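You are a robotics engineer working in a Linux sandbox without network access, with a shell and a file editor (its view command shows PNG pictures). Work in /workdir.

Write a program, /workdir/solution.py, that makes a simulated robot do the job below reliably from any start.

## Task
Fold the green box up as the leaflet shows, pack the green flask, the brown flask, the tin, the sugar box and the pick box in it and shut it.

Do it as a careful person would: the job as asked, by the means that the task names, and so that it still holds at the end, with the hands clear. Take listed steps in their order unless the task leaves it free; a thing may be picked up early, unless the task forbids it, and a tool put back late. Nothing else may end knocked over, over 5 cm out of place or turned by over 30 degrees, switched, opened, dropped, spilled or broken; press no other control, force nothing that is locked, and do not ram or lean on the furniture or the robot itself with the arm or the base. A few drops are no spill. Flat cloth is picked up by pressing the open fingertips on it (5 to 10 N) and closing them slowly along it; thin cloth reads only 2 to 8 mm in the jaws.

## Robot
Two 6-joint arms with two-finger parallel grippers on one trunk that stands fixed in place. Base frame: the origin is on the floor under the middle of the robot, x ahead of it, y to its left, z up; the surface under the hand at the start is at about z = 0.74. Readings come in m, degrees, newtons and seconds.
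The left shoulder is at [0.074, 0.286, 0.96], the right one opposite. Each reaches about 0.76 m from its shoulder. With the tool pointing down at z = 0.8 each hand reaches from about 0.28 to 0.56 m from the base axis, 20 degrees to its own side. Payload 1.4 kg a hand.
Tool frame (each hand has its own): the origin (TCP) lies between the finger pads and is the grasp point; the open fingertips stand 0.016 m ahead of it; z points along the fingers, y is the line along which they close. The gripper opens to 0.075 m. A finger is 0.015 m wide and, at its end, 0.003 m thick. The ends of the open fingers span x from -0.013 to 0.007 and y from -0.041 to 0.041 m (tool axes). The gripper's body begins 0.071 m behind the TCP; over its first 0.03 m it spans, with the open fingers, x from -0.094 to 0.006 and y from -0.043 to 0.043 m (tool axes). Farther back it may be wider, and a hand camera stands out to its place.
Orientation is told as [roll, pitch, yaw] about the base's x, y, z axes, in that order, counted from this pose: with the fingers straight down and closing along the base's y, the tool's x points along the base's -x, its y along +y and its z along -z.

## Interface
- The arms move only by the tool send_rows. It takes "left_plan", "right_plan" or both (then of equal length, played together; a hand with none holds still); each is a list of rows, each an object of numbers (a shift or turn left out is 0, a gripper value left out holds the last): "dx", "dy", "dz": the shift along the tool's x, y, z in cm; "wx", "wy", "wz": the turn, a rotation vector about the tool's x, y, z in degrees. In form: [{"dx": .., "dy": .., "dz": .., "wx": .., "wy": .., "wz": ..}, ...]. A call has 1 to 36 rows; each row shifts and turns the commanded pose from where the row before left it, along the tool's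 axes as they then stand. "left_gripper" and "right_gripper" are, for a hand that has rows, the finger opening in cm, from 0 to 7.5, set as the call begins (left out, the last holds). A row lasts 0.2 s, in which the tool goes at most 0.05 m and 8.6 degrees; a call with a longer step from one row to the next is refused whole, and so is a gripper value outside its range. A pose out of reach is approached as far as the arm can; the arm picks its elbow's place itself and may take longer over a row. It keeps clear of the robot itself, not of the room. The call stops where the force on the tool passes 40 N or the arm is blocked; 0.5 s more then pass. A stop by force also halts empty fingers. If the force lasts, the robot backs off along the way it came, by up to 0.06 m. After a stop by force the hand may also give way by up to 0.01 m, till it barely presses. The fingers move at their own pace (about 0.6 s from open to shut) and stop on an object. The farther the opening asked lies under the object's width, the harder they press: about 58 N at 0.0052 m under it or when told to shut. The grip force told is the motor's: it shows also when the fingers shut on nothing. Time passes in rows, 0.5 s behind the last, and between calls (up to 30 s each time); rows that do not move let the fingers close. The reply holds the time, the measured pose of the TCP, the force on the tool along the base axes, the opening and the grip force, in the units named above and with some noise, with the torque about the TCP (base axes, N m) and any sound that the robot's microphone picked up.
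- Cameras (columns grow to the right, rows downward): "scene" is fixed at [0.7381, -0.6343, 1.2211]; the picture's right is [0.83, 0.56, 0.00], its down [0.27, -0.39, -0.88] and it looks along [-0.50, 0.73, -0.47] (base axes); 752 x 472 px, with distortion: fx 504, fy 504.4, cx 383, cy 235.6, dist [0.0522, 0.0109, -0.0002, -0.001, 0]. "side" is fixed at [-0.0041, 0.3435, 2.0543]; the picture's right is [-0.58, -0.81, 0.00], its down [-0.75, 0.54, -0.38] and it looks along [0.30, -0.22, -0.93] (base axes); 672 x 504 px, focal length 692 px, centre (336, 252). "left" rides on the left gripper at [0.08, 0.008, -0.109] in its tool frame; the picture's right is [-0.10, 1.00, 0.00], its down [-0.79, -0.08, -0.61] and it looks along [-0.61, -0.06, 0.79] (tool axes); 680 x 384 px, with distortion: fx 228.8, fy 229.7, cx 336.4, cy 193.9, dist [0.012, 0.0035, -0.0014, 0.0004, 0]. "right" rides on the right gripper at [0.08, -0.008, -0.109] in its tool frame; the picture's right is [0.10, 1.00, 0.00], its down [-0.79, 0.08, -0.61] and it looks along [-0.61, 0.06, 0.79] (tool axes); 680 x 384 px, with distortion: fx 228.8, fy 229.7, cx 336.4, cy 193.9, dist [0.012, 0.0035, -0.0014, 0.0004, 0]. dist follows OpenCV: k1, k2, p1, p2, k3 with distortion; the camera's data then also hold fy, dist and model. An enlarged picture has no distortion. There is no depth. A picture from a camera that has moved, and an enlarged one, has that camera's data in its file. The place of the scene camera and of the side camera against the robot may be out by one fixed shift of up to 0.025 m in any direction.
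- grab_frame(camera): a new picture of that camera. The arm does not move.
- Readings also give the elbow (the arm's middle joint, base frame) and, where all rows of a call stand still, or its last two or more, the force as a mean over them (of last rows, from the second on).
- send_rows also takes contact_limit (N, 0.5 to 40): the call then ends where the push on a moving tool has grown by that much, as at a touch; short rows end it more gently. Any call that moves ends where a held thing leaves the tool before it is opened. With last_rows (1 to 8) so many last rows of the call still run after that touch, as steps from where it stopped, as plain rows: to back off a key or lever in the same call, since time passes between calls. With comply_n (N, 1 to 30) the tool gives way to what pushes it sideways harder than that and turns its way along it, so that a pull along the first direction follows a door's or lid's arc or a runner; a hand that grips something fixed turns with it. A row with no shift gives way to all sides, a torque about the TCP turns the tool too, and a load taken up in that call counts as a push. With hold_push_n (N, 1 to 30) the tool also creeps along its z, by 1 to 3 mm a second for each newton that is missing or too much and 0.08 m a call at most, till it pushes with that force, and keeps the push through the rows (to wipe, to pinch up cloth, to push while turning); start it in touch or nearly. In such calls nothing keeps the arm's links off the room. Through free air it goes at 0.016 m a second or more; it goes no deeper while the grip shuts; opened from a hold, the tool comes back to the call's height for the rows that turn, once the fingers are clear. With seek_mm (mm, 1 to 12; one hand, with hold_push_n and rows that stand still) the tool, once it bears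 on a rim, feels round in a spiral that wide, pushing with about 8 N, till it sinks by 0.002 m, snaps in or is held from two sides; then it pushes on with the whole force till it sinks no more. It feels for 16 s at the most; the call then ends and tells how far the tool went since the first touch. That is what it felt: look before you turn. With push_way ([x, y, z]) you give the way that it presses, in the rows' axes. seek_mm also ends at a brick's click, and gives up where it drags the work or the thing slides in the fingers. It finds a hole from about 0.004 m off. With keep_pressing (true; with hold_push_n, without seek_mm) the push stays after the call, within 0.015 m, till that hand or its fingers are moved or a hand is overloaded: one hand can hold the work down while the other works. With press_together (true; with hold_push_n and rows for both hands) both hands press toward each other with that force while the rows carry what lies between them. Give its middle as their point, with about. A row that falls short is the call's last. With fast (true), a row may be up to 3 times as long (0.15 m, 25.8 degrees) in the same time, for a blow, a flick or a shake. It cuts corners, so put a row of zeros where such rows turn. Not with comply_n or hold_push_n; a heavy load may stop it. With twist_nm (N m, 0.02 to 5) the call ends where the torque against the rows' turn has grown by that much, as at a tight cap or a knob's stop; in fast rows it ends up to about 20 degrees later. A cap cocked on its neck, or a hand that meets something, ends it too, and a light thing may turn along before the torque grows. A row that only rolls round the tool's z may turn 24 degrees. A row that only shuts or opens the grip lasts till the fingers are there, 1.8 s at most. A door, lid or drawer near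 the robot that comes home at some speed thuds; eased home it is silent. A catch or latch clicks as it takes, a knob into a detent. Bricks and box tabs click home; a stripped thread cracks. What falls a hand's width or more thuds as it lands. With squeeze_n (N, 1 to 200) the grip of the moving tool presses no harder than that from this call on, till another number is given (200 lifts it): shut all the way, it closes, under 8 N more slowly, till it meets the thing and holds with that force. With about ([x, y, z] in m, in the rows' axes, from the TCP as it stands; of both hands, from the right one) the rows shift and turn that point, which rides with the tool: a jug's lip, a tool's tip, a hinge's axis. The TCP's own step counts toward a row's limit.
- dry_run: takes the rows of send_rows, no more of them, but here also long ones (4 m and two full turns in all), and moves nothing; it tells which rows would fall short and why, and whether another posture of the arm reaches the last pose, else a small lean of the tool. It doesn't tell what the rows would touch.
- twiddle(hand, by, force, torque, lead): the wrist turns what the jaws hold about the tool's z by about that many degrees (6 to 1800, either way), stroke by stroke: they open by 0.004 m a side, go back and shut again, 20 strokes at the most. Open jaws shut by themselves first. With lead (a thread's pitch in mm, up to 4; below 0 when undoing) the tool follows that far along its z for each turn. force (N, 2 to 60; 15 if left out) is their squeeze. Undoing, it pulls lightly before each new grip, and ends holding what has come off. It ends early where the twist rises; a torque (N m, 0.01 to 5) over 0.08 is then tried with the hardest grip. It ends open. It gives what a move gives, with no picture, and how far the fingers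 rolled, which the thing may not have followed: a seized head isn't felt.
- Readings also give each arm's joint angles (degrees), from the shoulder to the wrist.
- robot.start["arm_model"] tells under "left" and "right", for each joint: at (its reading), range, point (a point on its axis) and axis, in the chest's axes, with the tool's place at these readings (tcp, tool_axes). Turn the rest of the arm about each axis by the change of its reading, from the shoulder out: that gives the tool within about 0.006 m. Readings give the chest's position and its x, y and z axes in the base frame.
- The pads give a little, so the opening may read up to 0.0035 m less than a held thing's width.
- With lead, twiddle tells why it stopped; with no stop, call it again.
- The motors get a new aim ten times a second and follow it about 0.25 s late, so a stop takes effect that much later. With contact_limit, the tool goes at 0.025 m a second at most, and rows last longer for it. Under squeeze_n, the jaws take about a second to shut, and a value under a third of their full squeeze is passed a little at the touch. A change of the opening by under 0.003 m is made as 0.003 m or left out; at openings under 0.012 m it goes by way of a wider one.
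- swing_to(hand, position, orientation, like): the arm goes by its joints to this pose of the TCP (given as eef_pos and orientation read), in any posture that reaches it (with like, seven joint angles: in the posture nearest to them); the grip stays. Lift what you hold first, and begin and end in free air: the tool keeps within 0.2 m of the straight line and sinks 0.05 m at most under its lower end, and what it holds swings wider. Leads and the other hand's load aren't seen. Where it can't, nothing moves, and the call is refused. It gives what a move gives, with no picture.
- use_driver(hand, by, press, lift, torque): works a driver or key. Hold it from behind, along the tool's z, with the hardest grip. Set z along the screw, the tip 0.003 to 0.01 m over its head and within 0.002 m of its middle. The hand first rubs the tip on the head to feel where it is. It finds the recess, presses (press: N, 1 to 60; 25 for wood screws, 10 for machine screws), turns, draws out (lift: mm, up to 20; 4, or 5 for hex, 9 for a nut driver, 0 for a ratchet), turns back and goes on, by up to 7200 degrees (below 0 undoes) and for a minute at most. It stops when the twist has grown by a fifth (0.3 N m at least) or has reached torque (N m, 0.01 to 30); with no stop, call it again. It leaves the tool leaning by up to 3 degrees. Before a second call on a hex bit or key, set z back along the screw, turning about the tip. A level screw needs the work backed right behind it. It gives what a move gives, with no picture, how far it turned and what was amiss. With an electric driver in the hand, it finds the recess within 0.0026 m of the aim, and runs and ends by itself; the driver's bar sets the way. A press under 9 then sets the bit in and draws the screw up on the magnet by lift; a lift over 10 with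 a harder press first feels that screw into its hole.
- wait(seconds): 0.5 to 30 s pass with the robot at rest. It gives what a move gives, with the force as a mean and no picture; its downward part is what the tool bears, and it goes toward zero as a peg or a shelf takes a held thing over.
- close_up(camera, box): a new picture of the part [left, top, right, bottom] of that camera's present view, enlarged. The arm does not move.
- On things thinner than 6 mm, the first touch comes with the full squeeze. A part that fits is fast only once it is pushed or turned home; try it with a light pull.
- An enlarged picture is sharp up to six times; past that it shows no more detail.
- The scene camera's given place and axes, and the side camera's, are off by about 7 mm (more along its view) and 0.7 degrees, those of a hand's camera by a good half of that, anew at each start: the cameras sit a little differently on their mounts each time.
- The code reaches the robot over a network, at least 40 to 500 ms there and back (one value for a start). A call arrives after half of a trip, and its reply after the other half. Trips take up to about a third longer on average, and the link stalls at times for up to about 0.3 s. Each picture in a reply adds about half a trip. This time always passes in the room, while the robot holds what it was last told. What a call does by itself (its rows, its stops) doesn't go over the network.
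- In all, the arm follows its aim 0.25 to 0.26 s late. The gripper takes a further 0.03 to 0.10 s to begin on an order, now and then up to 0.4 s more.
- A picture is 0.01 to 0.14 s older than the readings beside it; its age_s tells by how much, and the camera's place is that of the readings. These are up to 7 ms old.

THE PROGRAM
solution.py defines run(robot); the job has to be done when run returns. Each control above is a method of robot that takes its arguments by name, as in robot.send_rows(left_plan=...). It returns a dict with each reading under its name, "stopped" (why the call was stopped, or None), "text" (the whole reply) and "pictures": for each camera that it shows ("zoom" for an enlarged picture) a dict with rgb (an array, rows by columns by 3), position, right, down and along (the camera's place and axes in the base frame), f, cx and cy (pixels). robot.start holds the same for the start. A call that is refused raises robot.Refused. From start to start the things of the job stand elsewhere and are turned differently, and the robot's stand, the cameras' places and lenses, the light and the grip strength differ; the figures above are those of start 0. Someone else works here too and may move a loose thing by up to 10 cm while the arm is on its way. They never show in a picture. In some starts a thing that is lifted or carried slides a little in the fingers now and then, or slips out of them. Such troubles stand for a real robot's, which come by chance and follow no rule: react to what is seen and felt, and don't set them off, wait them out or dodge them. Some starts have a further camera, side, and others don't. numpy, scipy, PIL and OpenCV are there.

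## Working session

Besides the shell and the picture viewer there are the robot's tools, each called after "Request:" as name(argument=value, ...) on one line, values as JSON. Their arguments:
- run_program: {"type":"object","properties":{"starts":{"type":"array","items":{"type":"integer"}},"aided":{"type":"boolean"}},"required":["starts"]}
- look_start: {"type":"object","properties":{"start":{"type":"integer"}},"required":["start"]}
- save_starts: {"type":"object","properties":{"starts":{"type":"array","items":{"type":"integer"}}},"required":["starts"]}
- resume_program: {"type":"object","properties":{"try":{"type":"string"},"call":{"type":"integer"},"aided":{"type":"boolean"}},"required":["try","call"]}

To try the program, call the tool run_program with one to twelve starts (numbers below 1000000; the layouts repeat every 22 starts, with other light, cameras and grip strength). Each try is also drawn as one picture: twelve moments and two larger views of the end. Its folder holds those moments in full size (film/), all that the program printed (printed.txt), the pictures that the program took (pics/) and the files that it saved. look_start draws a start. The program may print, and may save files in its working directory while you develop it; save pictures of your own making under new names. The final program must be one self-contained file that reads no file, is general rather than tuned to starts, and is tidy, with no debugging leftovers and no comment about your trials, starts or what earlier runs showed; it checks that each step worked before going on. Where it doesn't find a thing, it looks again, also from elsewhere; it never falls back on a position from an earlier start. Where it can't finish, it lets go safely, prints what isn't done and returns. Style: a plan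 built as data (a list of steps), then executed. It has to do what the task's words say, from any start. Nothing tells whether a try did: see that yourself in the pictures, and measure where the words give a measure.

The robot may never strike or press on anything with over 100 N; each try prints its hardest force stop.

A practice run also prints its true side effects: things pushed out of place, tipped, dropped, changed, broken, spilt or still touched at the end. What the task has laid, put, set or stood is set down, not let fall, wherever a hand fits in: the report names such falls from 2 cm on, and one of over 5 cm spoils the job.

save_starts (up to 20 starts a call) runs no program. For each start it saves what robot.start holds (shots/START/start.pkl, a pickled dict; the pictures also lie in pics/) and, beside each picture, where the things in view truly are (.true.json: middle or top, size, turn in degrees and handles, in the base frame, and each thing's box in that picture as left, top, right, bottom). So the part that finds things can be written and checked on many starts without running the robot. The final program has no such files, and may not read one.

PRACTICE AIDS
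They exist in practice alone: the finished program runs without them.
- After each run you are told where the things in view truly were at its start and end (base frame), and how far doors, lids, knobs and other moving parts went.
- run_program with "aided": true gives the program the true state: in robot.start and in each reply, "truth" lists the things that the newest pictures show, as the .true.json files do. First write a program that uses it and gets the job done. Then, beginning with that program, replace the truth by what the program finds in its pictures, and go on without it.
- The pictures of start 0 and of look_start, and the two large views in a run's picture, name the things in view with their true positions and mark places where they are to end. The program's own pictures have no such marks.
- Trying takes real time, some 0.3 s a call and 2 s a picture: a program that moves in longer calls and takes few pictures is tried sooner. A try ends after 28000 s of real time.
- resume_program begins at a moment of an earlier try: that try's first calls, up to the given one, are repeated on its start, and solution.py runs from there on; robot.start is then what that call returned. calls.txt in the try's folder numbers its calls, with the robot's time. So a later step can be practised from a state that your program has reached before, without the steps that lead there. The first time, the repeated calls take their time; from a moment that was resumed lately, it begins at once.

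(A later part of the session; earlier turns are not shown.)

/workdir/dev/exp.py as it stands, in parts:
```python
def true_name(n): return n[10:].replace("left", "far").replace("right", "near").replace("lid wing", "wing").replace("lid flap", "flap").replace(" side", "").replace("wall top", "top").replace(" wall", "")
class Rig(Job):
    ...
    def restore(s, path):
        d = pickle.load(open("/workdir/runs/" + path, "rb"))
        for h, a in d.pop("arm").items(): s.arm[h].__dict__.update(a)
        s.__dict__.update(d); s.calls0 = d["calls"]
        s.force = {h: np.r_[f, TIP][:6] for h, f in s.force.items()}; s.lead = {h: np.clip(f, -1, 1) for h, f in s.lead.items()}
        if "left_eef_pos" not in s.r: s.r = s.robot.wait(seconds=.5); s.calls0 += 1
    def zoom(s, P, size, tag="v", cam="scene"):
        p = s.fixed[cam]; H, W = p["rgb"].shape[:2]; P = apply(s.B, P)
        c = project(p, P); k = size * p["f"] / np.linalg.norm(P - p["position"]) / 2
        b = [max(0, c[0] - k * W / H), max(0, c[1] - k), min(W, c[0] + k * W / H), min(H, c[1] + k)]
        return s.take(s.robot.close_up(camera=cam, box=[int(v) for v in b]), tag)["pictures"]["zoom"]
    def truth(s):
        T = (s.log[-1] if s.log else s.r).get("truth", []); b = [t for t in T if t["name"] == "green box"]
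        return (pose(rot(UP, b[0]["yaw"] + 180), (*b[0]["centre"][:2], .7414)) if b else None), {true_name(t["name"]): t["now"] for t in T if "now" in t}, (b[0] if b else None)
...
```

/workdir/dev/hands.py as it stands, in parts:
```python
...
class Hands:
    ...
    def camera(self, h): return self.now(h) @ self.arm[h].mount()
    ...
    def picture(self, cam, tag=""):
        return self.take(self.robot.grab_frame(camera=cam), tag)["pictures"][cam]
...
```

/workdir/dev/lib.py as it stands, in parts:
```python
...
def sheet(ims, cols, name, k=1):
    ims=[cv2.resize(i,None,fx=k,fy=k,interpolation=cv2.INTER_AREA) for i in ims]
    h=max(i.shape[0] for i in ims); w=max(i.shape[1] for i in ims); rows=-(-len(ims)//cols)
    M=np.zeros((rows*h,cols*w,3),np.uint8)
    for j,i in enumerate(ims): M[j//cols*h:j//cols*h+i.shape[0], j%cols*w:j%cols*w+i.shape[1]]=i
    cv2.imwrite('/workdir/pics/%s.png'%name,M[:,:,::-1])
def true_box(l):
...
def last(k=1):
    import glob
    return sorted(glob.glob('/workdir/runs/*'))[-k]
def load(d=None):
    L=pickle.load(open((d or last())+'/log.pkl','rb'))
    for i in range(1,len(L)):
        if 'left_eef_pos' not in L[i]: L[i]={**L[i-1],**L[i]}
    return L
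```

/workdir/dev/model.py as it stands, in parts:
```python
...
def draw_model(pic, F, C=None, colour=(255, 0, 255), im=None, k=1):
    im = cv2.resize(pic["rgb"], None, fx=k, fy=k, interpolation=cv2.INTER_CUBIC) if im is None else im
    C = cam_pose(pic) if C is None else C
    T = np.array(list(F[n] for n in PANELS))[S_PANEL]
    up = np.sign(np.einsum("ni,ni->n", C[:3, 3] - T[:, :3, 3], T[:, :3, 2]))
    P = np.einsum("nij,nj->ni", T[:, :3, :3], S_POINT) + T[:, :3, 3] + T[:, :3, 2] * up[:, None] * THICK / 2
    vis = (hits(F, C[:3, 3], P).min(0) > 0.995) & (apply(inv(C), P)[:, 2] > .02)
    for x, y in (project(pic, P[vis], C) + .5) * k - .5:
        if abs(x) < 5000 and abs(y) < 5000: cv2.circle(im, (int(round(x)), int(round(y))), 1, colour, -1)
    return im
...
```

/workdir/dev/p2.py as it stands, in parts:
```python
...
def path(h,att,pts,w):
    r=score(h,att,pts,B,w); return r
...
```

View /workdir/pics/v.png

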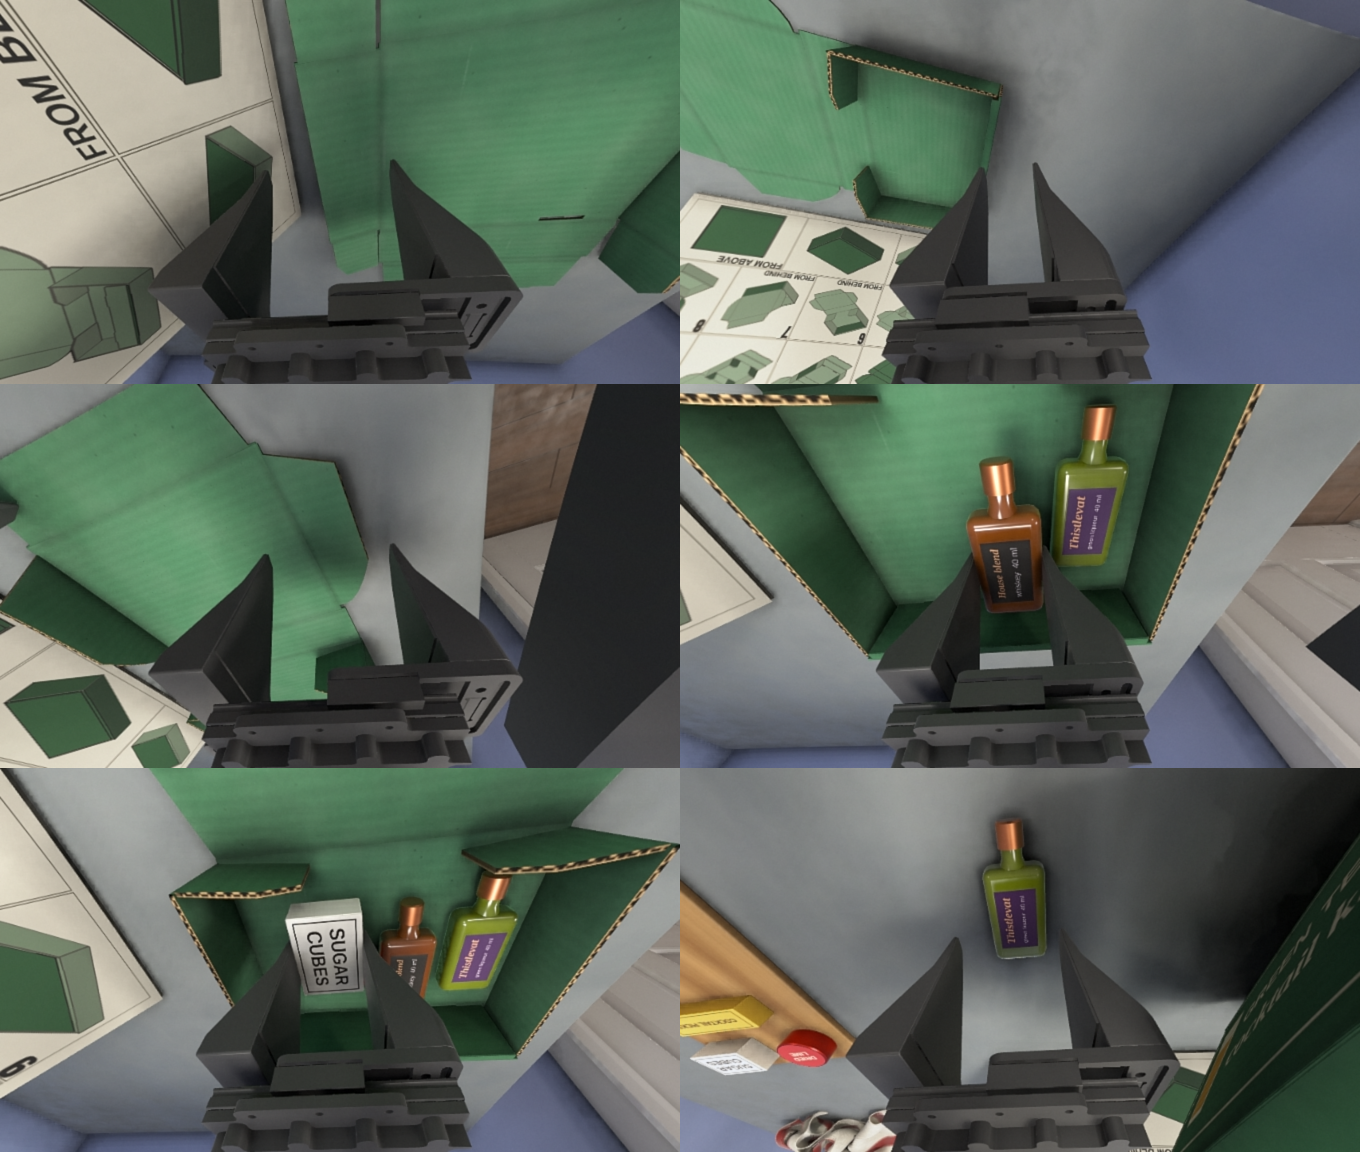

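```bash
mkdir -p /workdir/src && cd /workdir/src && cat > a_geometry.py <<'EOF'
"""Folds the green mailer box, packs the five goods in it and shuts it.

The left hand folds and packs; the right hand holds the blank, passes the goods over and
pushes the lid. Both arms are calibrated against the flat blank with their own cameras.
Lengths are in m, angles in degrees and forces in N unless a comment says otherwise.
"""
import itertools
import re
from collections import namedtuple

import cv2
import numpy as np
from scipy import ndimage
from scipy.optimize import least_squares
from scipy.spatial.transform import Rotation

HANDS = ("left", "right")
TABLE = 0.74
UP = np.array([0, 0, 1.])
TIP = np.array([0, 0, .016])          # the fingertips in the tool's frame
DOWN = np.diag([-1., 1., -1.])        # the tool's axes at orientation 0, 0, 0


class Trouble(Exception):
    """Something did not go as meant; the step is begun anew."""


# ---------------------------------------------------------------- poses

def unit(v):
    return np.asarray(v, float) / (np.linalg.norm(v) + 1e-12)


def rot(axis, angle):
    return cv2.Rodrigues(unit(axis) * np.radians(angle))[0]


def rotvec(R):
    return np.degrees(Rotation.from_matrix(R).as_rotvec())


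def pose(R=np.eye(3), p=(0, 0, 0)):
    T = np.eye(4)
    T[:3, :3], T[:3, 3] = R, p
    return T


def planar(x, y, z, yaw=0):
    return pose(rot(UP, yaw), (x, y, z))


def yaw_of(T):
    return np.degrees(np.arctan2(T[1, 0] - T[0, 1], T[0, 0] + T[1, 1]))


def inv(T):
    return pose(T[:3, :3].T, -T[:3, :3].T @ T[:3, 3])


def apply(T, p):
    return np.asarray(p, float) @ T[:3, :3].T + T[:3, 3]


def shifted(T, d):
    return pose(p=d) @ T


def hinged(axis, angle, at):
    R = rot(axis, angle)
    return pose(R, at - R @ at)


def nudge(T, d):
    """T after a shift d[:3] and a turn d[3:] (radians) along its own axes."""
    return T @ pose(Rotation.from_rotvec(d[3:]).as_matrix(), d[:3])


def blend(A, B, t):
    w = Rotation.from_matrix(A[:3, :3].T @ B[:3, :3]).as_rotvec()
    return pose(A[:3, :3] @ Rotation.from_rotvec(w * t).as_matrix(), A[:3, 3] * (1 - t) + B[:3, 3] * t)


def apart(A, B):
    """The distance and the angle between two poses."""
    D = inv(A) @ B
    return np.linalg.norm(D[:3, 3]), np.linalg.norm(rotvec(D[:3, :3]))


def tool(z, x):
    z = unit(z)
    x = unit(x - z * np.dot(x, z))
    return np.column_stack([x, np.cross(z, x), z])


def attitude(azimuth, a=0, b=0):
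    """Fingers down, the camera toward the azimuth, the hand's top leaning by a toward x and by b toward y."""
    return Rotation.from_rotvec(np.radians([-b, a, 0])).as_matrix() @ tool(-UP, rot(UP, azimuth)[:, 0])


def tip_pose(R, p, y=0):
    """The tool's pose with the point y beside the middle of the fingertips at p."""
    return pose(R, np.asarray(p, float) - R @ (0, y, TIP[2]))


# ---------------------------------------------------------------- arms

LIMITS = np.array([[-148, 173], [-88, 118], [2, 175], [-88, 88], [2, 178], [-118, 118.]])
STIFFNESS = np.array([80, 80, 80, 10, 10, 10])      # N m per radian
SAG = np.array([0, .09, .13, .35, .7, 0])           # unread give, degrees per N m
LATER = np.array([0, 0, 0, .09, .09, .09])          # s by which the wrist lags the big joints


def sign_of(h):
    return 1 if h == "left" else -1


def foot(h):
    return np.array([.06, .3 * sign_of(h), .96])


def read_pose(reply, h):
    R = Rotation.from_euler("xyz", reply[h + "_orientation"], degrees=True).as_matrix()
    return pose(R @ DOWN, reply[h + "_eef_pos"])


def chain(h, q):
    """The tool's pose at the joint angles q, and a point on and the direction of each joint's axis."""
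    s = sign_of(h)
    points = foot(h) + [[0, 0, 0], [.02, 0, 0], [.02, 0, .264], [-.04, 0, .509], [-.04, 0, .583], [-.04, 0, .583]]
    axes = np.array([[0, 0, -s], [0, 1, 0], [0, 1, 0], [0, 1, 0], [-s, 0, 0], [0, 1, 0.]])
    M, P, A = np.eye(4), [], []
    for p, a, angle in zip(points, axes, q):
        P.append(apply(M, p))
        A.append(M[:3, :3] @ a)
        M = M @ hinged(a, angle, p)
    return M @ pose(tool((0, -s, 0), (1, 0, 0)), (.064, .1337 * s, 1.543)), np.array(P), np.array(A)


def fk(h, q):
    return chain(h, q)[0]


def ik(h, T):
    """The joint angles for a pose of the tool, and their least margin to a limit."""
    s, x, z = sign_of(h), T[:3, 0], T[:3, 2]
    wrist = T[:3, 3] - .044 * x - .1663 * z - foot(h)
    out = unit(wrist * [1, 1, 0])
    pitch = np.arctan2(z @ out, z[2])
    pitch += 2 * np.pi * (pitch < -1)
    r, height = wrist @ out - .02 - .074 * np.sin(pitch), wrist[2] - .074 * np.cos(pitch)
    upper, fore, d = .264, np.hypot(.06, .245), np.hypot(r, height)
    bend = np.arccos(np.clip((d * d - upper ** 2 - fore ** 2) / (2 * upper * fore), -1, 1))
    q2 = np.arctan2(r, height) - np.arctan2(fore * np.sin(bend), upper + fore * np.cos(bend))
    q3 = bend + np.arctan2(.06, .245)
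    q5 = np.arccos(np.clip(-s * z @ np.cross(UP, out), -1, 1))
    across = np.cos(pitch) * out - np.sin(pitch) * UP
    q6 = np.arctan2(-s * np.cross(across, x) @ z, across @ x)
    q = np.degrees([-s * np.arctan2(out[1], out[0]), q2, q3, pitch - q2 - q3, q5, q6])
    return q, min((q - LIMITS[:, 0]).min(), (LIMITS[:, 1] - q).min(), (upper + fore - d) * 1000)


def weight(h, q):
    """The torque of the arm's own weight on each joint."""
    T, P, A = chain(h, q)
    links = list(zip((1.5, 1, .5, .9), [*(P[1:4] + P[2:5]) / 2, P[4] + T[:3, 2] * .05]))
    torques = [sum(A[j] @ np.cross(at - P[j], -9.81 * mass * UP) for mass, at in links[j - 1:]) for j in range(1, 5)]
    return np.array([0, *torques, 0])


def strain(h, q, load):
    """How far the joints' aim must lie beyond q to exert load: a force (base axes) and its place (tool axes)."""
    T, P, A = chain(h, q)
    return np.degrees(np.cross(A, apply(T, load[3:]) - P) @ load[:3] / STIFFNESS)


def friction(h, q, load):
    """By how much each joint trails its aim, and by how much it sags."""
    own = weight(h, q)
    net = own - np.radians(strain(h, q, load)) * STIFFNESS
    return [.35, .15, .15, .7, .65, .6] + np.abs(net) * [.15, .15, .19, 1, 1, 0], own * [0, .03, .06, 0, 0, 0]


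def camera_mount(h):
    s = sign_of(h)
    return pose(tool((-.61, -.06 * s, .79), (-.0977 * s, .9952, 0)), (.08, .008 * s, -.109))


class Arm:
    """Where a hand truly is for given joint readings, as learnt from its camera's views.

    The offsets of the joints, of the arm's foot and of the camera's mount are fitted; what they
    leave over is kept as a smooth function of the joint angles.
    """
    PRIOR = np.r_[2, 2, 2, 5, 2, 2, 20, 20, 12, .4, .4, 4, 4, 4, .5, .5, .5]      # degrees and mm
    SPREAD = np.array([5, 2, 1.5, .2, .2, .2])
    NOISE = np.array([.8, .8, .8, .2, .2, .2])

    def __init__(self, h):
        self.h, self.x, self.seen, self.rest = h, np.zeros(17), [], None

    @staticmethod
    def likeness(A, B):
        return np.exp(-.5 * (((A[:, None] - B[None]) / [35, 25, 25, 50, 70, 200]) ** 2).sum(-1))

    def rigid(self, q, x):
        base = pose(p=foot(self.h) - .04 * UP)
        return nudge(base, np.r_[x[6:9] / 1000, np.radians(x[9:11]), 0]) @ inv(base) @ fk(self.h, q + x[:6])

    def mount(self, x=None):
        x = self.x if x is None else x
        return nudge(camera_mount(self.h), np.r_[x[11:14] / 1000, np.radians(x[14:])])

    def true_pose(self, q):
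        T = self.rigid(q + weight(self.h, q) * SAG, self.x)
        if self.rest is None:
            return T
        d = (self.likeness(q[None], self.rest[0]) @ self.rest[1])[0]
        return pose(Rotation.from_rotvec(np.radians(d[3:])).as_matrix() @ T[:3, :3], T[:3, 3] + d[:3] / 1000)

    def joints_for(self, T):
        aim = T
        for _ in range(4):
            q = ik(self.h, aim)[0]
            true, read = self.true_pose(q), fk(self.h, q)
            aim = pose(T[:3, :3] @ true[:3, :3].T @ read[:3, :3], read[:3, 3] + T[:3, 3] - true[:3, 3])
        return ik(self.h, aim)

    def learn(self, q, camera):
        self.seen.append((q, q + weight(self.h, q) * SAG, camera))
        Q = np.array([s[0] for s in self.seen])
        spreads = [self.likeness(Q, Q) * s ** 2 + np.eye(len(Q)) * n ** 2 for s, n in zip(self.SPREAD, self.NOISE)]
        whiten = [np.linalg.inv(np.linalg.cholesky(K)) for K in spreads]

        def errors(x):
            pairs = [(C @ inv(self.mount(x)), self.rigid(sagged, x)) for _, sagged, C in self.seen]
            return np.array([np.r_[(A - B)[:3, 3] * 1000, rotvec(A[:3, :3] @ B[:3, :3].T)] for A, B in pairs]).T

        def misfit(x):
            return np.concatenate([W @ e for W, e in zip(whiten, errors(x))] + [x / self.PRIOR])

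        self.x = least_squares(misfit, self.x, max_nfev=3).x
        left_over = zip(self.SPREAD, spreads, errors(self.x))
        self.rest = Q, np.column_stack([s ** 2 * np.linalg.solve(K, e) for s, K, e in left_over])


EOF
cat > b_box.py <<'EOF'
# ---------------------------------------------------------------- the box
# Its frame lies in the middle of the base: u runs away from the robot, v toward the front wall.

THICK = .0028
Panel = namedtuple("Panel", "parent at axis outline")


def make_panels():
    """The blank's panels, from their measures in mm: each with its crease and its outline."""
    def both(half):
        return half + [(-u, v) for u, v in half[::-1]]

    table = {
        "base": (None, (0, 0), (0, 0), both([(106.4, -81.6), (106.4, 81.8)])),
        "front": ("base", (0, 81.8), (1, 0), both([(107.8, 81.8), (107.8, 135)])),
        "top": ("front", (0, 135), (1, 0), both([(103.6, 135), (103.6, 142)])),
        "inner": ("top", (0, 142), (1, 0),
                  both([(103.3, 142), (100.3, 192.2), (77, 192.2), (74.5, 195.5), (44, 195.5), (41.5, 192.2)])),
        "back": ("base", (0, -81.6), (-1, 0), both([(106.4, -134.6), (106.4, -81.6)])),
        "lid": ("back", (0, -134.6), (-1, 0), both([(102.4, -287.5), (102.4, -134.6)])),
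        "flap": ("lid", (0, -287.5), (-1, 0), both([(85.3, -331.5), (98, -287.5)]))}
    wall = [(106.4, -78.3), (159.5, -78.3), (159.5, 78.3), (106.4, 78.3)]
    ear = [(110, 78.3), (157.5, 78.3), (157.5, 118), (147.5, 138), (110, 138)]
    wing = [(101.9, -280.7), (146.8, -262), (146.8, -189.5), (137.5, -171), (129, -158), (120, -148.8),
            (110.5, -142.8), (101.9, -140.8)]
    for side, s in (("far", 1), ("near", -1)):
        def mirrored(points, t=1):
            return [(s * u, t * v) for u, v in points][::s * t]
        table[side] = ("base", (s * 106.4, 0), (0, -s), mirrored(wall))
        table[side + " front ear"] = (side, (s * 133, 78.3), (1, 0), mirrored(ear))
        table[side + " back ear"] = (side, (s * 133, -78.3), (-1, 0), mirrored(ear, -1))
        table[side + " wing"] = ("lid", (s * 101.9, -211), (0, -s), mirrored(wing))
    return {name: Panel(parent, np.array([*at, 0]) / 1000, np.array([*axis, 0.]),
                        np.array([(u, v, 0) for u, v in outline]) / 1000)
            for name, (parent, at, axis, outline) in table.items()}


PANELS = make_panels()
NAMES = list(PANELS)
FLAT = dict.fromkeys(NAMES[1:], 0.)


def frames(B, angles):
    """The pose of each panel of a box that stands at B."""
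    F = {"base": B}
    for name in NAMES[1:]:
        panel = PANELS[name]
        F[name] = F[panel.parent] @ hinged(panel.axis, angles.get(name, 0), panel.at)
    return F


def hangs_on(name, other):
    return name is not None and (name == other or hangs_on(PANELS[name].parent, other))


def inside(outline, P):
    a, b = outline[:, None], np.roll(outline, -1, 0)[:, None]
    x, y = P[None, :, 0], P[None, :, 1]
    at = (b[..., 0] - a[..., 0]) * (y - a[..., 1]) / (b[..., 1] - a[..., 1] + 1e-12) + a[..., 0]
    return (((a[..., 1] > y) != (b[..., 1] > y)) & (x < at)).sum(0) % 2 == 1


def first_hit(F, eye, P):
    """Where the rays from eye through the points P first meet a panel, as a share of the way to P."""
    first = np.full(len(P), np.inf)
    for name, panel in PANELS.items():
        I = inv(F[name])
        e = apply(I, eye)
        d = apply(I, P) - e
        t = -e[2] / np.where(np.abs(d[:, 2]) < 1e-9, 1e-9, d[:, 2])
        first = np.where((t > 0) & (t < first) & inside(panel.outline, e + d * t[:, None]), t, first)
    return first


class Marks:
    """Points along the panels' outlines and on their faces, to compare with a picture."""

    def __init__(self):
        edge, face = [], []
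        for i, (name, panel) in enumerate(PANELS.items()):
            joined = [p.outline for n, p in PANELS.items() if n == panel.parent or p.parent == name]
            for a, b in zip(panel.outline, np.roll(panel.outline, -1, 0)):
                count, along = round(np.linalg.norm(b - a) / .006), unit(b - a)
                out = np.cross(along, UP)
                for s in (np.arange(count) + .5) / count if count > 1 else ():
                    p = a + (b - a) * s
                    edge.append((i, *p, *along, *out, not any(inside(o, p[None] + out * .005)[0] for o in joined)))
            low, high = panel.outline.min(0), panel.outline.max(0)
            grid = np.array([(u, v, 0) for u in np.arange(low[0] + .007, high[0] - .004, .013)
                             for v in np.arange(low[1] + .007, high[1] - .004, .013)]).reshape(-1, 3)
            face += [(i, *p) for p in grid[inside(panel.outline, grid)]]
        edge, face = np.array(edge), np.array(face)
        self.panel, self.cut = edge[:, 0].astype(int), edge[:, 10] > 0
        self.point, self.along, self.out = edge[:, 1:4], edge[:, 4:7], edge[:, 7:10]
        self.face_panel, self.face = face[:, 0].astype(int), face[:, 1:]
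        self.hangs = np.array([[hangs_on(name, other) for other in NAMES] for name in NAMES])

    def faces(self, F):
        T = np.array([F[name] for name in NAMES])[self.face_panel]
        return np.einsum("nij,nj->ni", T[:, :3, :3], self.face) + T[:, :3, 3]


MARKS = Marks()


class Crease:
    """A panel's crease as it lies in the room, at a place along it."""

    def __init__(self, F, name, along):
        panel = PANELS[name]
        parent, flat = F[panel.parent], np.cross(UP, panel.axis)
        self.length = ((panel.outline - panel.at) @ flat).max()
        self.at = apply(parent, np.where(panel.axis != 0, along, panel.at))
        self.flat, self.up, self.axis = (parent[:3, :3] @ d for d in (flat, UP, panel.axis))

    def out(self, angle):
        """The direction from the crease along the panel, folded by that angle."""
        return rot(self.axis, angle) @ self.flat

    def inward(self, angle):
        """The direction in which the panel folds on."""
        return rot(self.axis, angle) @ self.up


EOF
cat > c_seeing.py <<'EOF'
# ---------------------------------------------------------------- seeing the box

def camera_pose(picture):
    U, _, V = np.linalg.svd(np.column_stack([picture["right"], picture["down"], picture["along"]]))
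    return pose(U @ V, picture["position"])


def project(picture, C, P):
    """The pixels at which a camera at C sees the points P; far outside for what lies behind it."""
    Q = apply(inv(C), P)
    x, y = (np.where(Q[..., 2] > .01, Q[..., i] / np.maximum(Q[..., 2], .01), 99) for i in (0, 1))
    k1, k2, p1, p2, k3 = picture.get("dist", (0,) * 5)
    r = np.minimum(x * x + y * y, 4)
    k = 1 + r * (k1 + r * (k2 + r * k3))
    x, y = x * k + 2 * p1 * x * y + p2 * (r + 2 * x * x), y * k + p1 * (r + 2 * y * y) + 2 * p2 * x * y
    return np.stack([picture["f"] * x + picture["cx"], picture.get("fy", picture["f"]) * y + picture["cy"]], -1)


def rays(picture, xy):
    K = np.array([[picture["f"], 0, picture["cx"]], [0, picture.get("fy", picture["f"]), picture["cy"]], [0, 0, 1]])
    dist = np.array(picture.get("dist", (0,) * 5), float)
    flat = cv2.undistortPoints(np.asarray(xy, float).reshape(-1, 1, 2), K, dist)[:, 0]
    return np.column_stack([flat, np.ones(len(flat))])


def sample(image, xy):
    xy = np.clip(xy, -99, 9999).astype(np.float32)
    return cv2.remap(image, xy[..., 0], xy[..., 1], cv2.INTER_LINEAR, borderMode=cv2.BORDER_CONSTANT)


def dot(a, b):
    return (a * b).sum(-1)


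def hand_hulls(width):
    """The corners of convex pieces that cover a hand, in its tool frame (given in mm from the fingertips)."""
    w = width * 500
    fingers = [[(x, s * (w + y), up) for up, back, thick in ((-2, -9, 4), (60, -94, 30)) for x in (8, back)
                for y in (-1, thick)] for s in (-1, 1)]
    body = itertools.product((14, -96), (-max(w + 32, 52), max(w + 32, 52)), (58, 105))
    wrist = itertools.product((0, -90), (-45, 45), (105, 260))
    return [np.array(list(piece)) * [.001, .001, -.001] + TIP for piece in (*fingers, body, wrist)]


class Sight:
    """A picture, the pose of its camera, and which of its pixels are green or hidden by a hand."""

    def __init__(self, picture, C, hands=()):
        self.picture, self.C = picture, C
        r, g, b = cv2.split(cv2.GaussianBlur(picture["rgb"].astype(np.float32), (0, 0), .8))
        self.greenness = g - (r + b) / 2
        self.green = ((g > 1.14 * r + 2) & (g > 1.04 * b + 2) & (g > 20)).astype(np.uint8)
        self.open = np.zeros(g.shape, np.float32)
        self.open[3:-3, 3:-3] = 1
        for T, width in hands:
            for piece in hand_hulls(width):
                xy = project(picture, C, apply(T, piece))
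                xy = xy[np.abs(xy).max(1) < 3000]
                if len(xy) > 2:
                    cv2.fillConvexPoly(self.open, cv2.convexHull(np.round(xy).astype(np.int32)), 0)
        self.open = cv2.erode(self.open, np.ones((5, 5), np.uint8))
        self.vote = self.open * (2. * self.green - 1).astype(np.float32)

    def edges(self, C, F, reach, only=True):
        """The marks at which a green face should end, with how far off and how clearly it does so."""
        eye, T = C[:3, 3], np.array([F[name] for name in NAMES])[MARKS.panel]
        P, along, out = (np.einsum("nij,nj->ni", T[:, :3, :3], v) for v in (MARKS.point, MARKS.along, MARKS.out))
        facing = T[:, :3, 2] * np.sign(dot(eye - T[:, :3, 3], T[:, :3, 2]))[:, None]
        P = P + T[:, :3, 3] + facing * THICK / 2
        xy = project(self.picture, C, P)
        i = np.flatnonzero((sample(self.open, xy[None])[0] > .9) & only)
        P, along, out, facing, xy = P[i], along[i], out[i], facing[i], xy[i]
        slope = np.stack([(project(self.picture, C, P + e * 1e-4) - xy) / 1e-4 for e in np.eye(3)], 1)
        n = np.einsum("ni,nij->nj", along, slope)[:, ::-1] * [1, -1]
        n /= np.linalg.norm(n, axis=1, keepdims=True) + 1e-12
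        slope = np.einsum("nij,nj->ni", slope, n)
        flip = np.sign(dot(slope, out))[:, None]
        n, slope = n * flip, slope * flip
        aside = slope / (dot(slope, slope)[:, None] + 1e-12)
        gap = np.maximum(3, .004 * np.linalg.norm(slope, axis=1))[:, None]
        free = np.isinf(first_hit(F, eye, P + aside * gap)) & np.isinf(first_hit(F, eye, P + aside * gap * 2))
        rim = MARKS.cut[i] & (-dot(slope, facing) * THICK > 1.2) & (P[:, 2] > F["base"][2, 3] + .008)
        keep = free | rim & (first_hit(F, eye, P + out * .001) > .985)
        i, P, xy, n, slope = i[keep], P[keep], xy[keep], n[keep], slope[keep]
        if not len(i):
            return i, P, slope, np.zeros(0), np.zeros(0)
        steps = np.arange(-reach - 2, reach + 2.1, .5)
        line = xy[:, None] + n[:, None] * steps[None, :, None]
        profile, seen = sample(self.greenness, line), sample(self.open, line) > .9
        drop = (profile[:, :-4] - profile[:, 4:]) * seen[:, :-4] * seen[:, 4:]
        clear = np.clip(drop / (.3 * np.maximum(profile[:, :-4], 0) + 3), 0, 1.5)
        j = np.clip((clear * np.exp(-.5 * (steps[2:-2] / (.8 * reach + 1)) ** 2)).argmax(1), 2, len(steps) - 7)
        rows = np.arange(len(i))
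        near = np.maximum(drop[rows[:, None], j[:, None] + np.arange(-2, 3)], 0) ** 2 + 1e-9
        off = steps[j + 2] + near @ np.arange(-1, 1.1, .5) / near.sum(1)
        return i, P, slope, off, np.clip(clear[rows, j] * 1.5 - .5, 0, 1)

    def evidence(self, C, F, name):
        """How well a panel, and what hangs on it, lies where the picture shows it."""
        k = NAMES.index(name)
        _, _, _, off, clear = self.edges(C, F, 4, MARKS.hangs[MARKS.panel, k])
        xy = project(self.picture, C, MARKS.faces(F)[MARKS.hangs[MARKS.face_panel, k]])
        wrong = np.minimum(sample(self.vote, xy[None]), 0).sum()
        return (clear / (1 + (off / 4) ** 2) - .3).sum() + wrong

    def fit(self, B, angles, spread, reaches=(12, 8, 5, 3, 3), camera=(.0015, .3), box=(.01, 3)):
        """Fits the box's place, its folds and the camera's pose, each as free as its spread lets it."""
        prior = np.r_[[box[0]] * 2, np.radians(box[1]), [camera[0]] * 3, [np.radians(camera[1])] * 3,
                      np.radians([spread.get(name, .01) for name in NAMES[1:]])]
        x, eye = np.zeros(len(prior)), self.C[:3, 3]

        def state():
            turned = pose(Rotation.from_rotvec(x[6:9]).as_matrix() @ self.C[:3, :3], eye + x[3:6])
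            return (shifted(B, (x[0], x[1], 0)) @ pose(rot(UP, np.degrees(x[2]))), turned,
                    {name: angles[name] + d for name, d in zip(NAMES[1:], np.degrees(x[9:]))})

        for reach in reaches:
            place, C, folds = state()
            F = frames(place, folds)
            i, P, slope, off, clear = self.edges(C, F, reach)
            hinges = [dot(slope, np.cross(F[name][:3, :3] @ PANELS[name].axis, P - apply(F[name], PANELS[name].at)))
                      * MARKS.hangs[MARKS.panel[i], k] for k, name in enumerate(NAMES) if k]
            J = np.column_stack([slope[:, :2], dot(slope, np.cross(UP, P - place[:3, 3])), -slope,
                                 -np.cross(P - C[:3, 3], slope), *hinges])
            step, left = np.zeros(len(x)), off
            for scale in (1, .6, .35, .35):
                w = .4 * clear / (1 + (left / (reach * scale + .3)) ** 2) ** 2
                H = J.T @ (J * w[:, None]) + np.diag(prior ** -2.)
                step = np.linalg.solve(H, J.T @ (w * off) - x / prior ** 2)
                left = off - J @ step
            x += step
        place, C, folds = state()
        good = (clear > .3) & (np.abs(left) < 1.3)
        doubt = np.sqrt(np.diag(np.linalg.inv(H)))
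        votes = sample(self.vote, project(self.picture, C, MARKS.faces(frames(place, folds)))[None])
        return Fit(place, C, folds, dict(zip(NAMES[1:], np.degrees(doubt[9:]))), int(good.sum()),
                   good.sum() / max(len(good), 1), (votes > .5).sum() / max((np.abs(votes) > .5).sum(), 1))

    def search(self, B, angles, span=.13, turn=36):
        """The places round B at which the box would cover the most green, the best first."""
        P = MARKS.faces(frames(np.eye(4), angles))[::2]
        grid = np.array([(u, v, 0) for u in np.arange(-span, span + .001, .01) for v in np.arange(-span, span + .001, .01)])
        found = []
        for yaw in range(-turn, turn + 1, 4):
            turned = B @ pose(rot(UP, yaw))
            score = sample(self.vote, project(self.picture, self.C, apply(turned, P)[None] + grid[:, None])).sum(1)
            found.append((score.max(), shifted(turned, grid[score.argmax()])))
        return [place for _, place in sorted(found, key=lambda f: -f[0])]

    def refold(self, B, C, angles, names):
        """The angles with each named fold set to where the picture speaks most for it."""
        angles = dict(angles)
        for name in names:
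            tried = np.arange(0, 126, 4.)
            angles[name] = max(tried, key=lambda a: self.evidence(C, frames(B, {**angles, name: a}), name))
        return angles


Fit = namedtuple("Fit", "place camera angles doubt count share cover")


def flat_distances():
    """The signed distance to the flat blank's outline, on a grid of 1 mm."""
    mask = np.zeros((800, 1000), np.uint8)
    for panel in PANELS.values():
        cv2.fillPoly(mask, [np.round((panel.outline[:, 1::-1] * 1000 + [550, 400]) * 16).astype(np.int32)], 1, shift=4)
    mask = cv2.morphologyEx(mask, cv2.MORPH_CLOSE, np.ones((7, 7), np.uint8))
    return (cv2.distanceTransform(1 - mask, cv2.DIST_L2, 5) - cv2.distanceTransform(mask, cv2.DIST_L2, 5)) / 1000


FLAT_DISTANCES = flat_distances()


def find_blank(sight, guess=None):
    """The camera's pose in the frame of the flat blank, or None if the picture does not show the blank."""
    count, labels, stats, _ = cv2.connectedComponentsWithStats(
        cv2.morphologyEx(sight.green, cv2.MORPH_CLOSE, np.ones((5, 5), np.uint8)))
    if count < 2:
        return None
    blob = (labels == 1 + stats[1:, 4].argmax()).astype(np.uint8)
    xy = max(cv2.findContours(blob, cv2.RETR_EXTERNAL, cv2.CHAIN_APPROX_NONE)[0], key=len)[:, 0]
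    light = sight.picture["rgb"].mean(2)
    dark = ((light < .62 * np.median(light[blob > 0])) & (blob == 0)).astype(np.uint8)
    dark = cv2.dilate(cv2.morphologyEx(dark, cv2.MORPH_OPEN, np.ones((6, 6), np.uint8)), np.ones((9, 9), np.uint8))
    xy = xy[(sight.open[xy[:, 1], xy[:, 0]] > 0) & (dark[xy[:, 1], xy[:, 0]] == 0)]
    if len(xy) < 80:
        return None
    body = np.argwhere(blob)[:, ::-1]
    border, body = (rays(sight.picture, p[::max(1, len(p) // n)]) for p, n in ((xy, 250), (body, 150)))

    def on_card(X, D):
        d = D @ X[:3, :3].T
        return X[:3, 3] + d * ((THICK / 2 - X[2, 3]) / np.minimum(d[:, 2], -.03))[:, None]

    def distance(X, D):
        return ndimage.map_coordinates(FLAT_DISTANCES, (on_card(X, D)[:, :2] * 1000 + [400, 550]).T, order=1, mode="nearest")

    def moved(x, X):
        return planar(x[0], x[1], x[6], x[2]) @ nudge(X, np.r_[0, 0, 0, np.radians(x[3:6])])

    def misfit(x, X):
        X = moved(x, X)
        return np.r_[distance(X, border), np.maximum(distance(X, body), 0), x[3:6] * .001, x[6] * .3]

    if guess is None:
        X = shifted(sight.C, -TABLE * UP)
        X = shifted(X, -np.percentile(on_card(X, border), (3, 97), 0).mean(0) * [1, 1, 0])
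        seeds = [planar(0, v, 0, yaw) @ X for yaw in range(0, 360, 30) for v in (-.13, -.065, 0)]
    else:
        seeds = [inv(guess) @ sight.C]
    found = []
    for X in seeds:
        x = np.zeros(7)
        for scale in (.03, .01, .004):
            x = least_squares(misfit, x, args=(X,), loss="cauchy", f_scale=scale, max_nfev=15,
                              x_scale=[.01, .01, 2, 2, 2, 2, .01]).x
        r = misfit(x, X)
        found.append((np.mean(np.abs(r[:len(border)]) < .003) - np.mean(r[len(border):-4] > .003), moved(x, X)))
    X = max(found, key=lambda f: f[0])[1]
    fit = Sight.fit(sight.seen_from(X), np.eye(4), FLAT, {}, (6, 4, 3, 3), camera=(.02, 6), box=(1e-6, 1e-4))
    return fit.camera if fit.count > 60 and fit.share > .5 and fit.cover > .75 else None


EOF
python3 - <<'EOF'
s=open('/workdir/src/c_seeing.py').read()
s=s.replace('''    fit = Sight.fit(sight.seen_from(X), np.eye(4), FLAT, {}, (6, 4, 3, 3), camera=(.02, 6), box=(1e-6, 1e-4))''','''    fit = sight.fit(X, np.eye(4), FLAT, {}, (6, 4, 3, 3), camera=(.02, 6), box=(1e-6, 1e-4))''')
s=s.replace('def fit(self, B, angles,','def fit(self, start, B, angles,').replace('x, eye = np.zeros(len(prior)), self.C[:3, 3]','x = np.zeros(len(prior))').replace('@ self.C[:3, :3], eye + x[3:6])','@ start[:3, :3], start[:3, 3] + x[3:6])')
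s=s.replace('def refold(self, B, C, angles, names)','def refold(self, C, B, angles, names)')
open('/workdir/src/c_seeing.py','w').write(s)
EOF
cat > /workdir/dev/lib2.py <<'EOF'
import os, sys, glob, pickle, time, json
for f in sorted(glob.glob('/workdir/src/[a-d]_*.py')): exec(compile(open(f).read(), f, 'exec'))
np.set_printoptions(precision=4, suppress=True, linewidth=170)
def sheet(ims, cols, name='v', k=1):
    ims=[cv2.resize(i,None,fx=k,fy=k,interpolation=cv2.INTER_AREA) for i in ims]
    h=max(i.shape[0] for i in ims); w=max(i.shape[1] for i in ims); rows=-(-len(ims)//cols)
    M=np.zeros((rows*h,cols*w,3),np.uint8)
    for j,i in enumerate(ims): M[j//cols*h:j//cols*h+i.shape[0], j%cols*w:j%cols*w+i.shape[1]]=i
    cv2.imwrite('/workdir/pics/%s.png'%name,M[:,:,::-1])
def last(k=1): return sorted(glob.glob('/workdir/runs/*'))[-k]
def load(d=None):
    d=d or last(); d=d if os.path.isdir(d) else glob.glob('/workdir/runs/'+d+'*')[0]
    return pickle.load(open(d+'/log.pkl','rb'))
def true_name(n): return n[10:].replace("left", "far").replace("right", "near").replace("lid wing", "wing").replace("lid flap", "flap").replace(" side", "").replace("wall top", "top").replace(" wall", "")
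def truth(l):
    T=l.get("truth",[]); b=[t for t in T if t["name"]=="green box"]
    return (planar(*b[0]["centre"][:2],.7414,b[0]["yaw"]+180) if b else None), {true_name(t["name"]):t["now"] for t in T if "now" in t}
def draw(s, C, B, angles, reach=3):
    im=(s.picture['rgb']*(.6+.4*s.open[...,None])).astype(np.uint8)
    i,P,slope,off,clear=s.edges(C,frames(B,angles),reach)
    for (x,y),o,c in zip(project(s.picture,C,P),off,clear): cv2.circle(im,(int(round(x)),int(round(y))),1,(255,255,0) if c>.3 and abs(o)<1.3 else (255,0,255),-1)
    return im
EOF
cat > /workdir/dev/t1.py <<'EOF'
exec(open('/workdir/dev/lib2.py').read())
ims=[]
for r,tag in (('048','' ),('053','v'),('056',''),('057','held brown'),('057','held sugar'),('057','v')):
    L=load(r); k=[i for i,l in enumerate(L) if l['tag'].startswith(tag) and 'left' in l['pictures']][-1]; l=L[k]
    A=dict(FLAT); A.update(l['angles']); [A.update(truth(m)[1]) for m in L[max(0,k-3):k+1]]
    t=time.time(); s=Sight(l['pictures']['left'],l['T']['left']@l['mount']['left'],[(l['T'][h],l[h+'_gripper_width']) for h in HANDS])
    f=s.fit(s.C,l['B'],A,{n:3 if A[n]>3 else .5 for n in A}); D=inv(l['B'])@f.place
    print(r,tag,'%.2fs'%(time.time()-t),f.count,'%.2f %.2f'%(f.share,f.cover),np.round(D[:2,3]*1000,1),'%.1f'%yaw_of(D),' '.join('%s %.0f/%.0f~%.1f'%(n,f.angles[n],A[n],f.doubt[n]) for n in A if A[n]>3 and f.doubt[n]<2.5))
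    t=time.time(); names=[n for n in truth(l)[1] if A[n]>10]; a=s.refold(f.camera,f.place,A,names); print('   scan',{n:a[n] for n in names},'%.2fs'%(time.time()-t))
    ims.append(draw(s,f.camera,f.place,f.angles))
sheet(ims,2)
EOF
cd /workdir && python3 dev/t1.py
```

```text
048  0.04s 43 0.93 1.00 [-1.3  0.7] 1.1 near 87/87~1.5
   scan {'far': np.float64(8.0)} 0.10s
053 v 0.04s 228 0.87 0.98 [-1.4  1.7] -0.1 front 90/90~0.6 far 89/89~1.4 far back ear 79/79~1.5 near 89/89~0.5 near front ear 88/90~0.7 near back ear 79/80~1.4
   scan {'near front ear': np.float64(88.0), 'top': np.float64(88.0), 'near': np.float64(88.0), 'inner': np.float64(100.0), 'front': np.float64(92.0), 'near back ear': np.float64(80.0), 'far': np.float64(88.0)} 0.70s
056  0.03s 73 0.97 0.99 [ 0.  -0.2] 0.3 far wing 88/88~1.7 near wing 18/19~1.3
   scan {'near wing': np.float64(16.0), 'far wing': np.float64(88.0), 'near back ear': np.float64(0.0), 'near': np.float64(12.0), 'far back ear': np.float64(0.0)} 0.43s
057 held brown 0.03s 51 0.88 0.75 [0.9 3.7] 0.9 far 88/89~2.4 far back ear 94/95~0.6 near 88/89~2.5
   scan {'top': np.float64(0.0), 'inner': np.float64(96.0), 'front': np.float64(88.0), 'near front ear': np.float64(0.0), 'near': np.float64(88.0), 'near back ear': np.float64(0.0), 'back': np.float64(0.0), 'far': np.float64(12.0), 'far back ear': np.float64(64.0)} 0.81s
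057 held sugar 0.03s 96 0.83 0.77 [-0.8  1.5] -0.1 back 30/30~1.4 far 89/89~0.7 far back ear 95/95~0.5 near 89/89~0.8 near back ear 95/95~0.3
   scan {'far back ear': np.float64(96.0), 'far': np.float64(88.0), 'back': np.float64(32.0), 'inner': np.float64(4.0), 'top': np.float64(84.0), 'near back ear': np.float64(96.0), 'front': np.float64(88.0), 'near': np.float64(88.0)} 0.69s
057 v 0.03s 310 0.90 0.79 [0.4 4.2] 1.8 front 90/90~0.5 top 89/85~2.1 inner 98/94~2.1 back 34/30~0.9 far 89/89~1.4 far back ear 95/95~1.2 far wing 89/88~1.6 near 89/89~0.4 near front ear 85/90~0.8 near back ear 95/95~1.5 near wing 100/99~0.8
   scan {'top': np.float64(92.0), 'inner': np.float64(96.0), 'front': np.float64(92.0), 'near': np.float64(88.0), 'near back ear': np.float64(8.0), 'far': np.float64(88.0), 'back': np.float64(32.0), 'far back ear': np.float64(96.0)} 0.76s
```

View /workdir/pics/v.png

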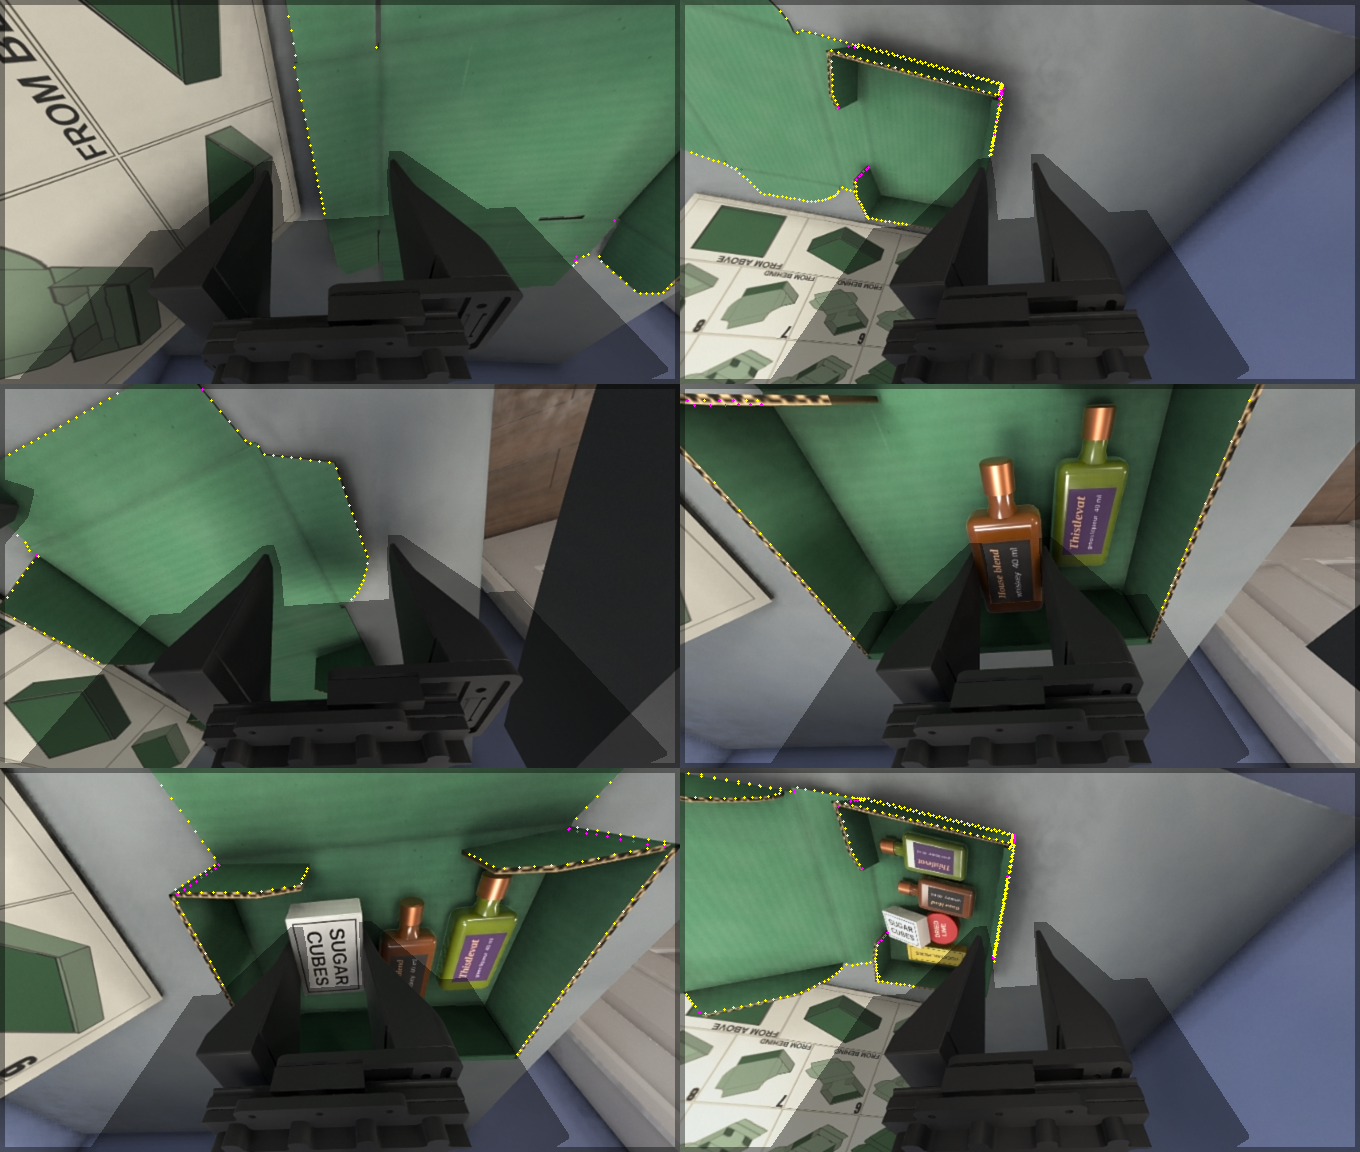

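```bash
cd /workdir && python3 - <<'EOF'
s=open('/workdir/src/c_seeing.py').read()
s=s.replace('((-2, -9, 4), (60, -94, 30))','((-2, -9, 4), (60, -94, 28), (84, -94, 30))').replace('itertools.product((14, -96), (-max(w + 32, 52), max(w + 32, 52)), (58, 105))','itertools.product((10, -96), (-52, 52), (83, 105))')
open('/workdir/src/c_seeing.py','w').write(s)
EOF
cat > dev/t1.py <<'EOF'
exec(open('/workdir/dev/lib2.py').read())
G=["green flask","brown flask","tin","sugar box","pick box"]
ims=[]
for s in (0,2,5,9,10,12,14,17,19,13):
    S=pickle.load(open('shots/%d/start.pkl'%s,'rb')); p=S['pictures']['right']; T={}
    for f in glob.glob('shots/%d/pics/*.true.json'%s):
        for t in json.load(open(f))['things']: T[t['name']]=t
    X=planar(*T['pick box']['centre'][:2],.767,T['pick box']['yaw'])
    g=np.stack([*np.meshgrid(np.arange(-.11,.11,.001),np.arange(-.22,.15,.001),indexing='ij'),np.zeros((220,370))],-1)
    ims.append(sample(p['rgb'],project(p,camera_pose(p),apply(X,g))))
L=load('057')
for l in L:
    if l['tag'].startswith('hover') and ('right' in l['pictures'] and 'flask' in l['tag']):
        p=l['pictures']['right']; X=planar(.456-.01,-.251,.767,-86); ims.append(sample(p['rgb'],project(p,l['T']['right']@l['mount']['right'],apply(X,g))))
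sheet(ims,4)
EOF
python3 dev/t1.py
```

```text
(no output)
```

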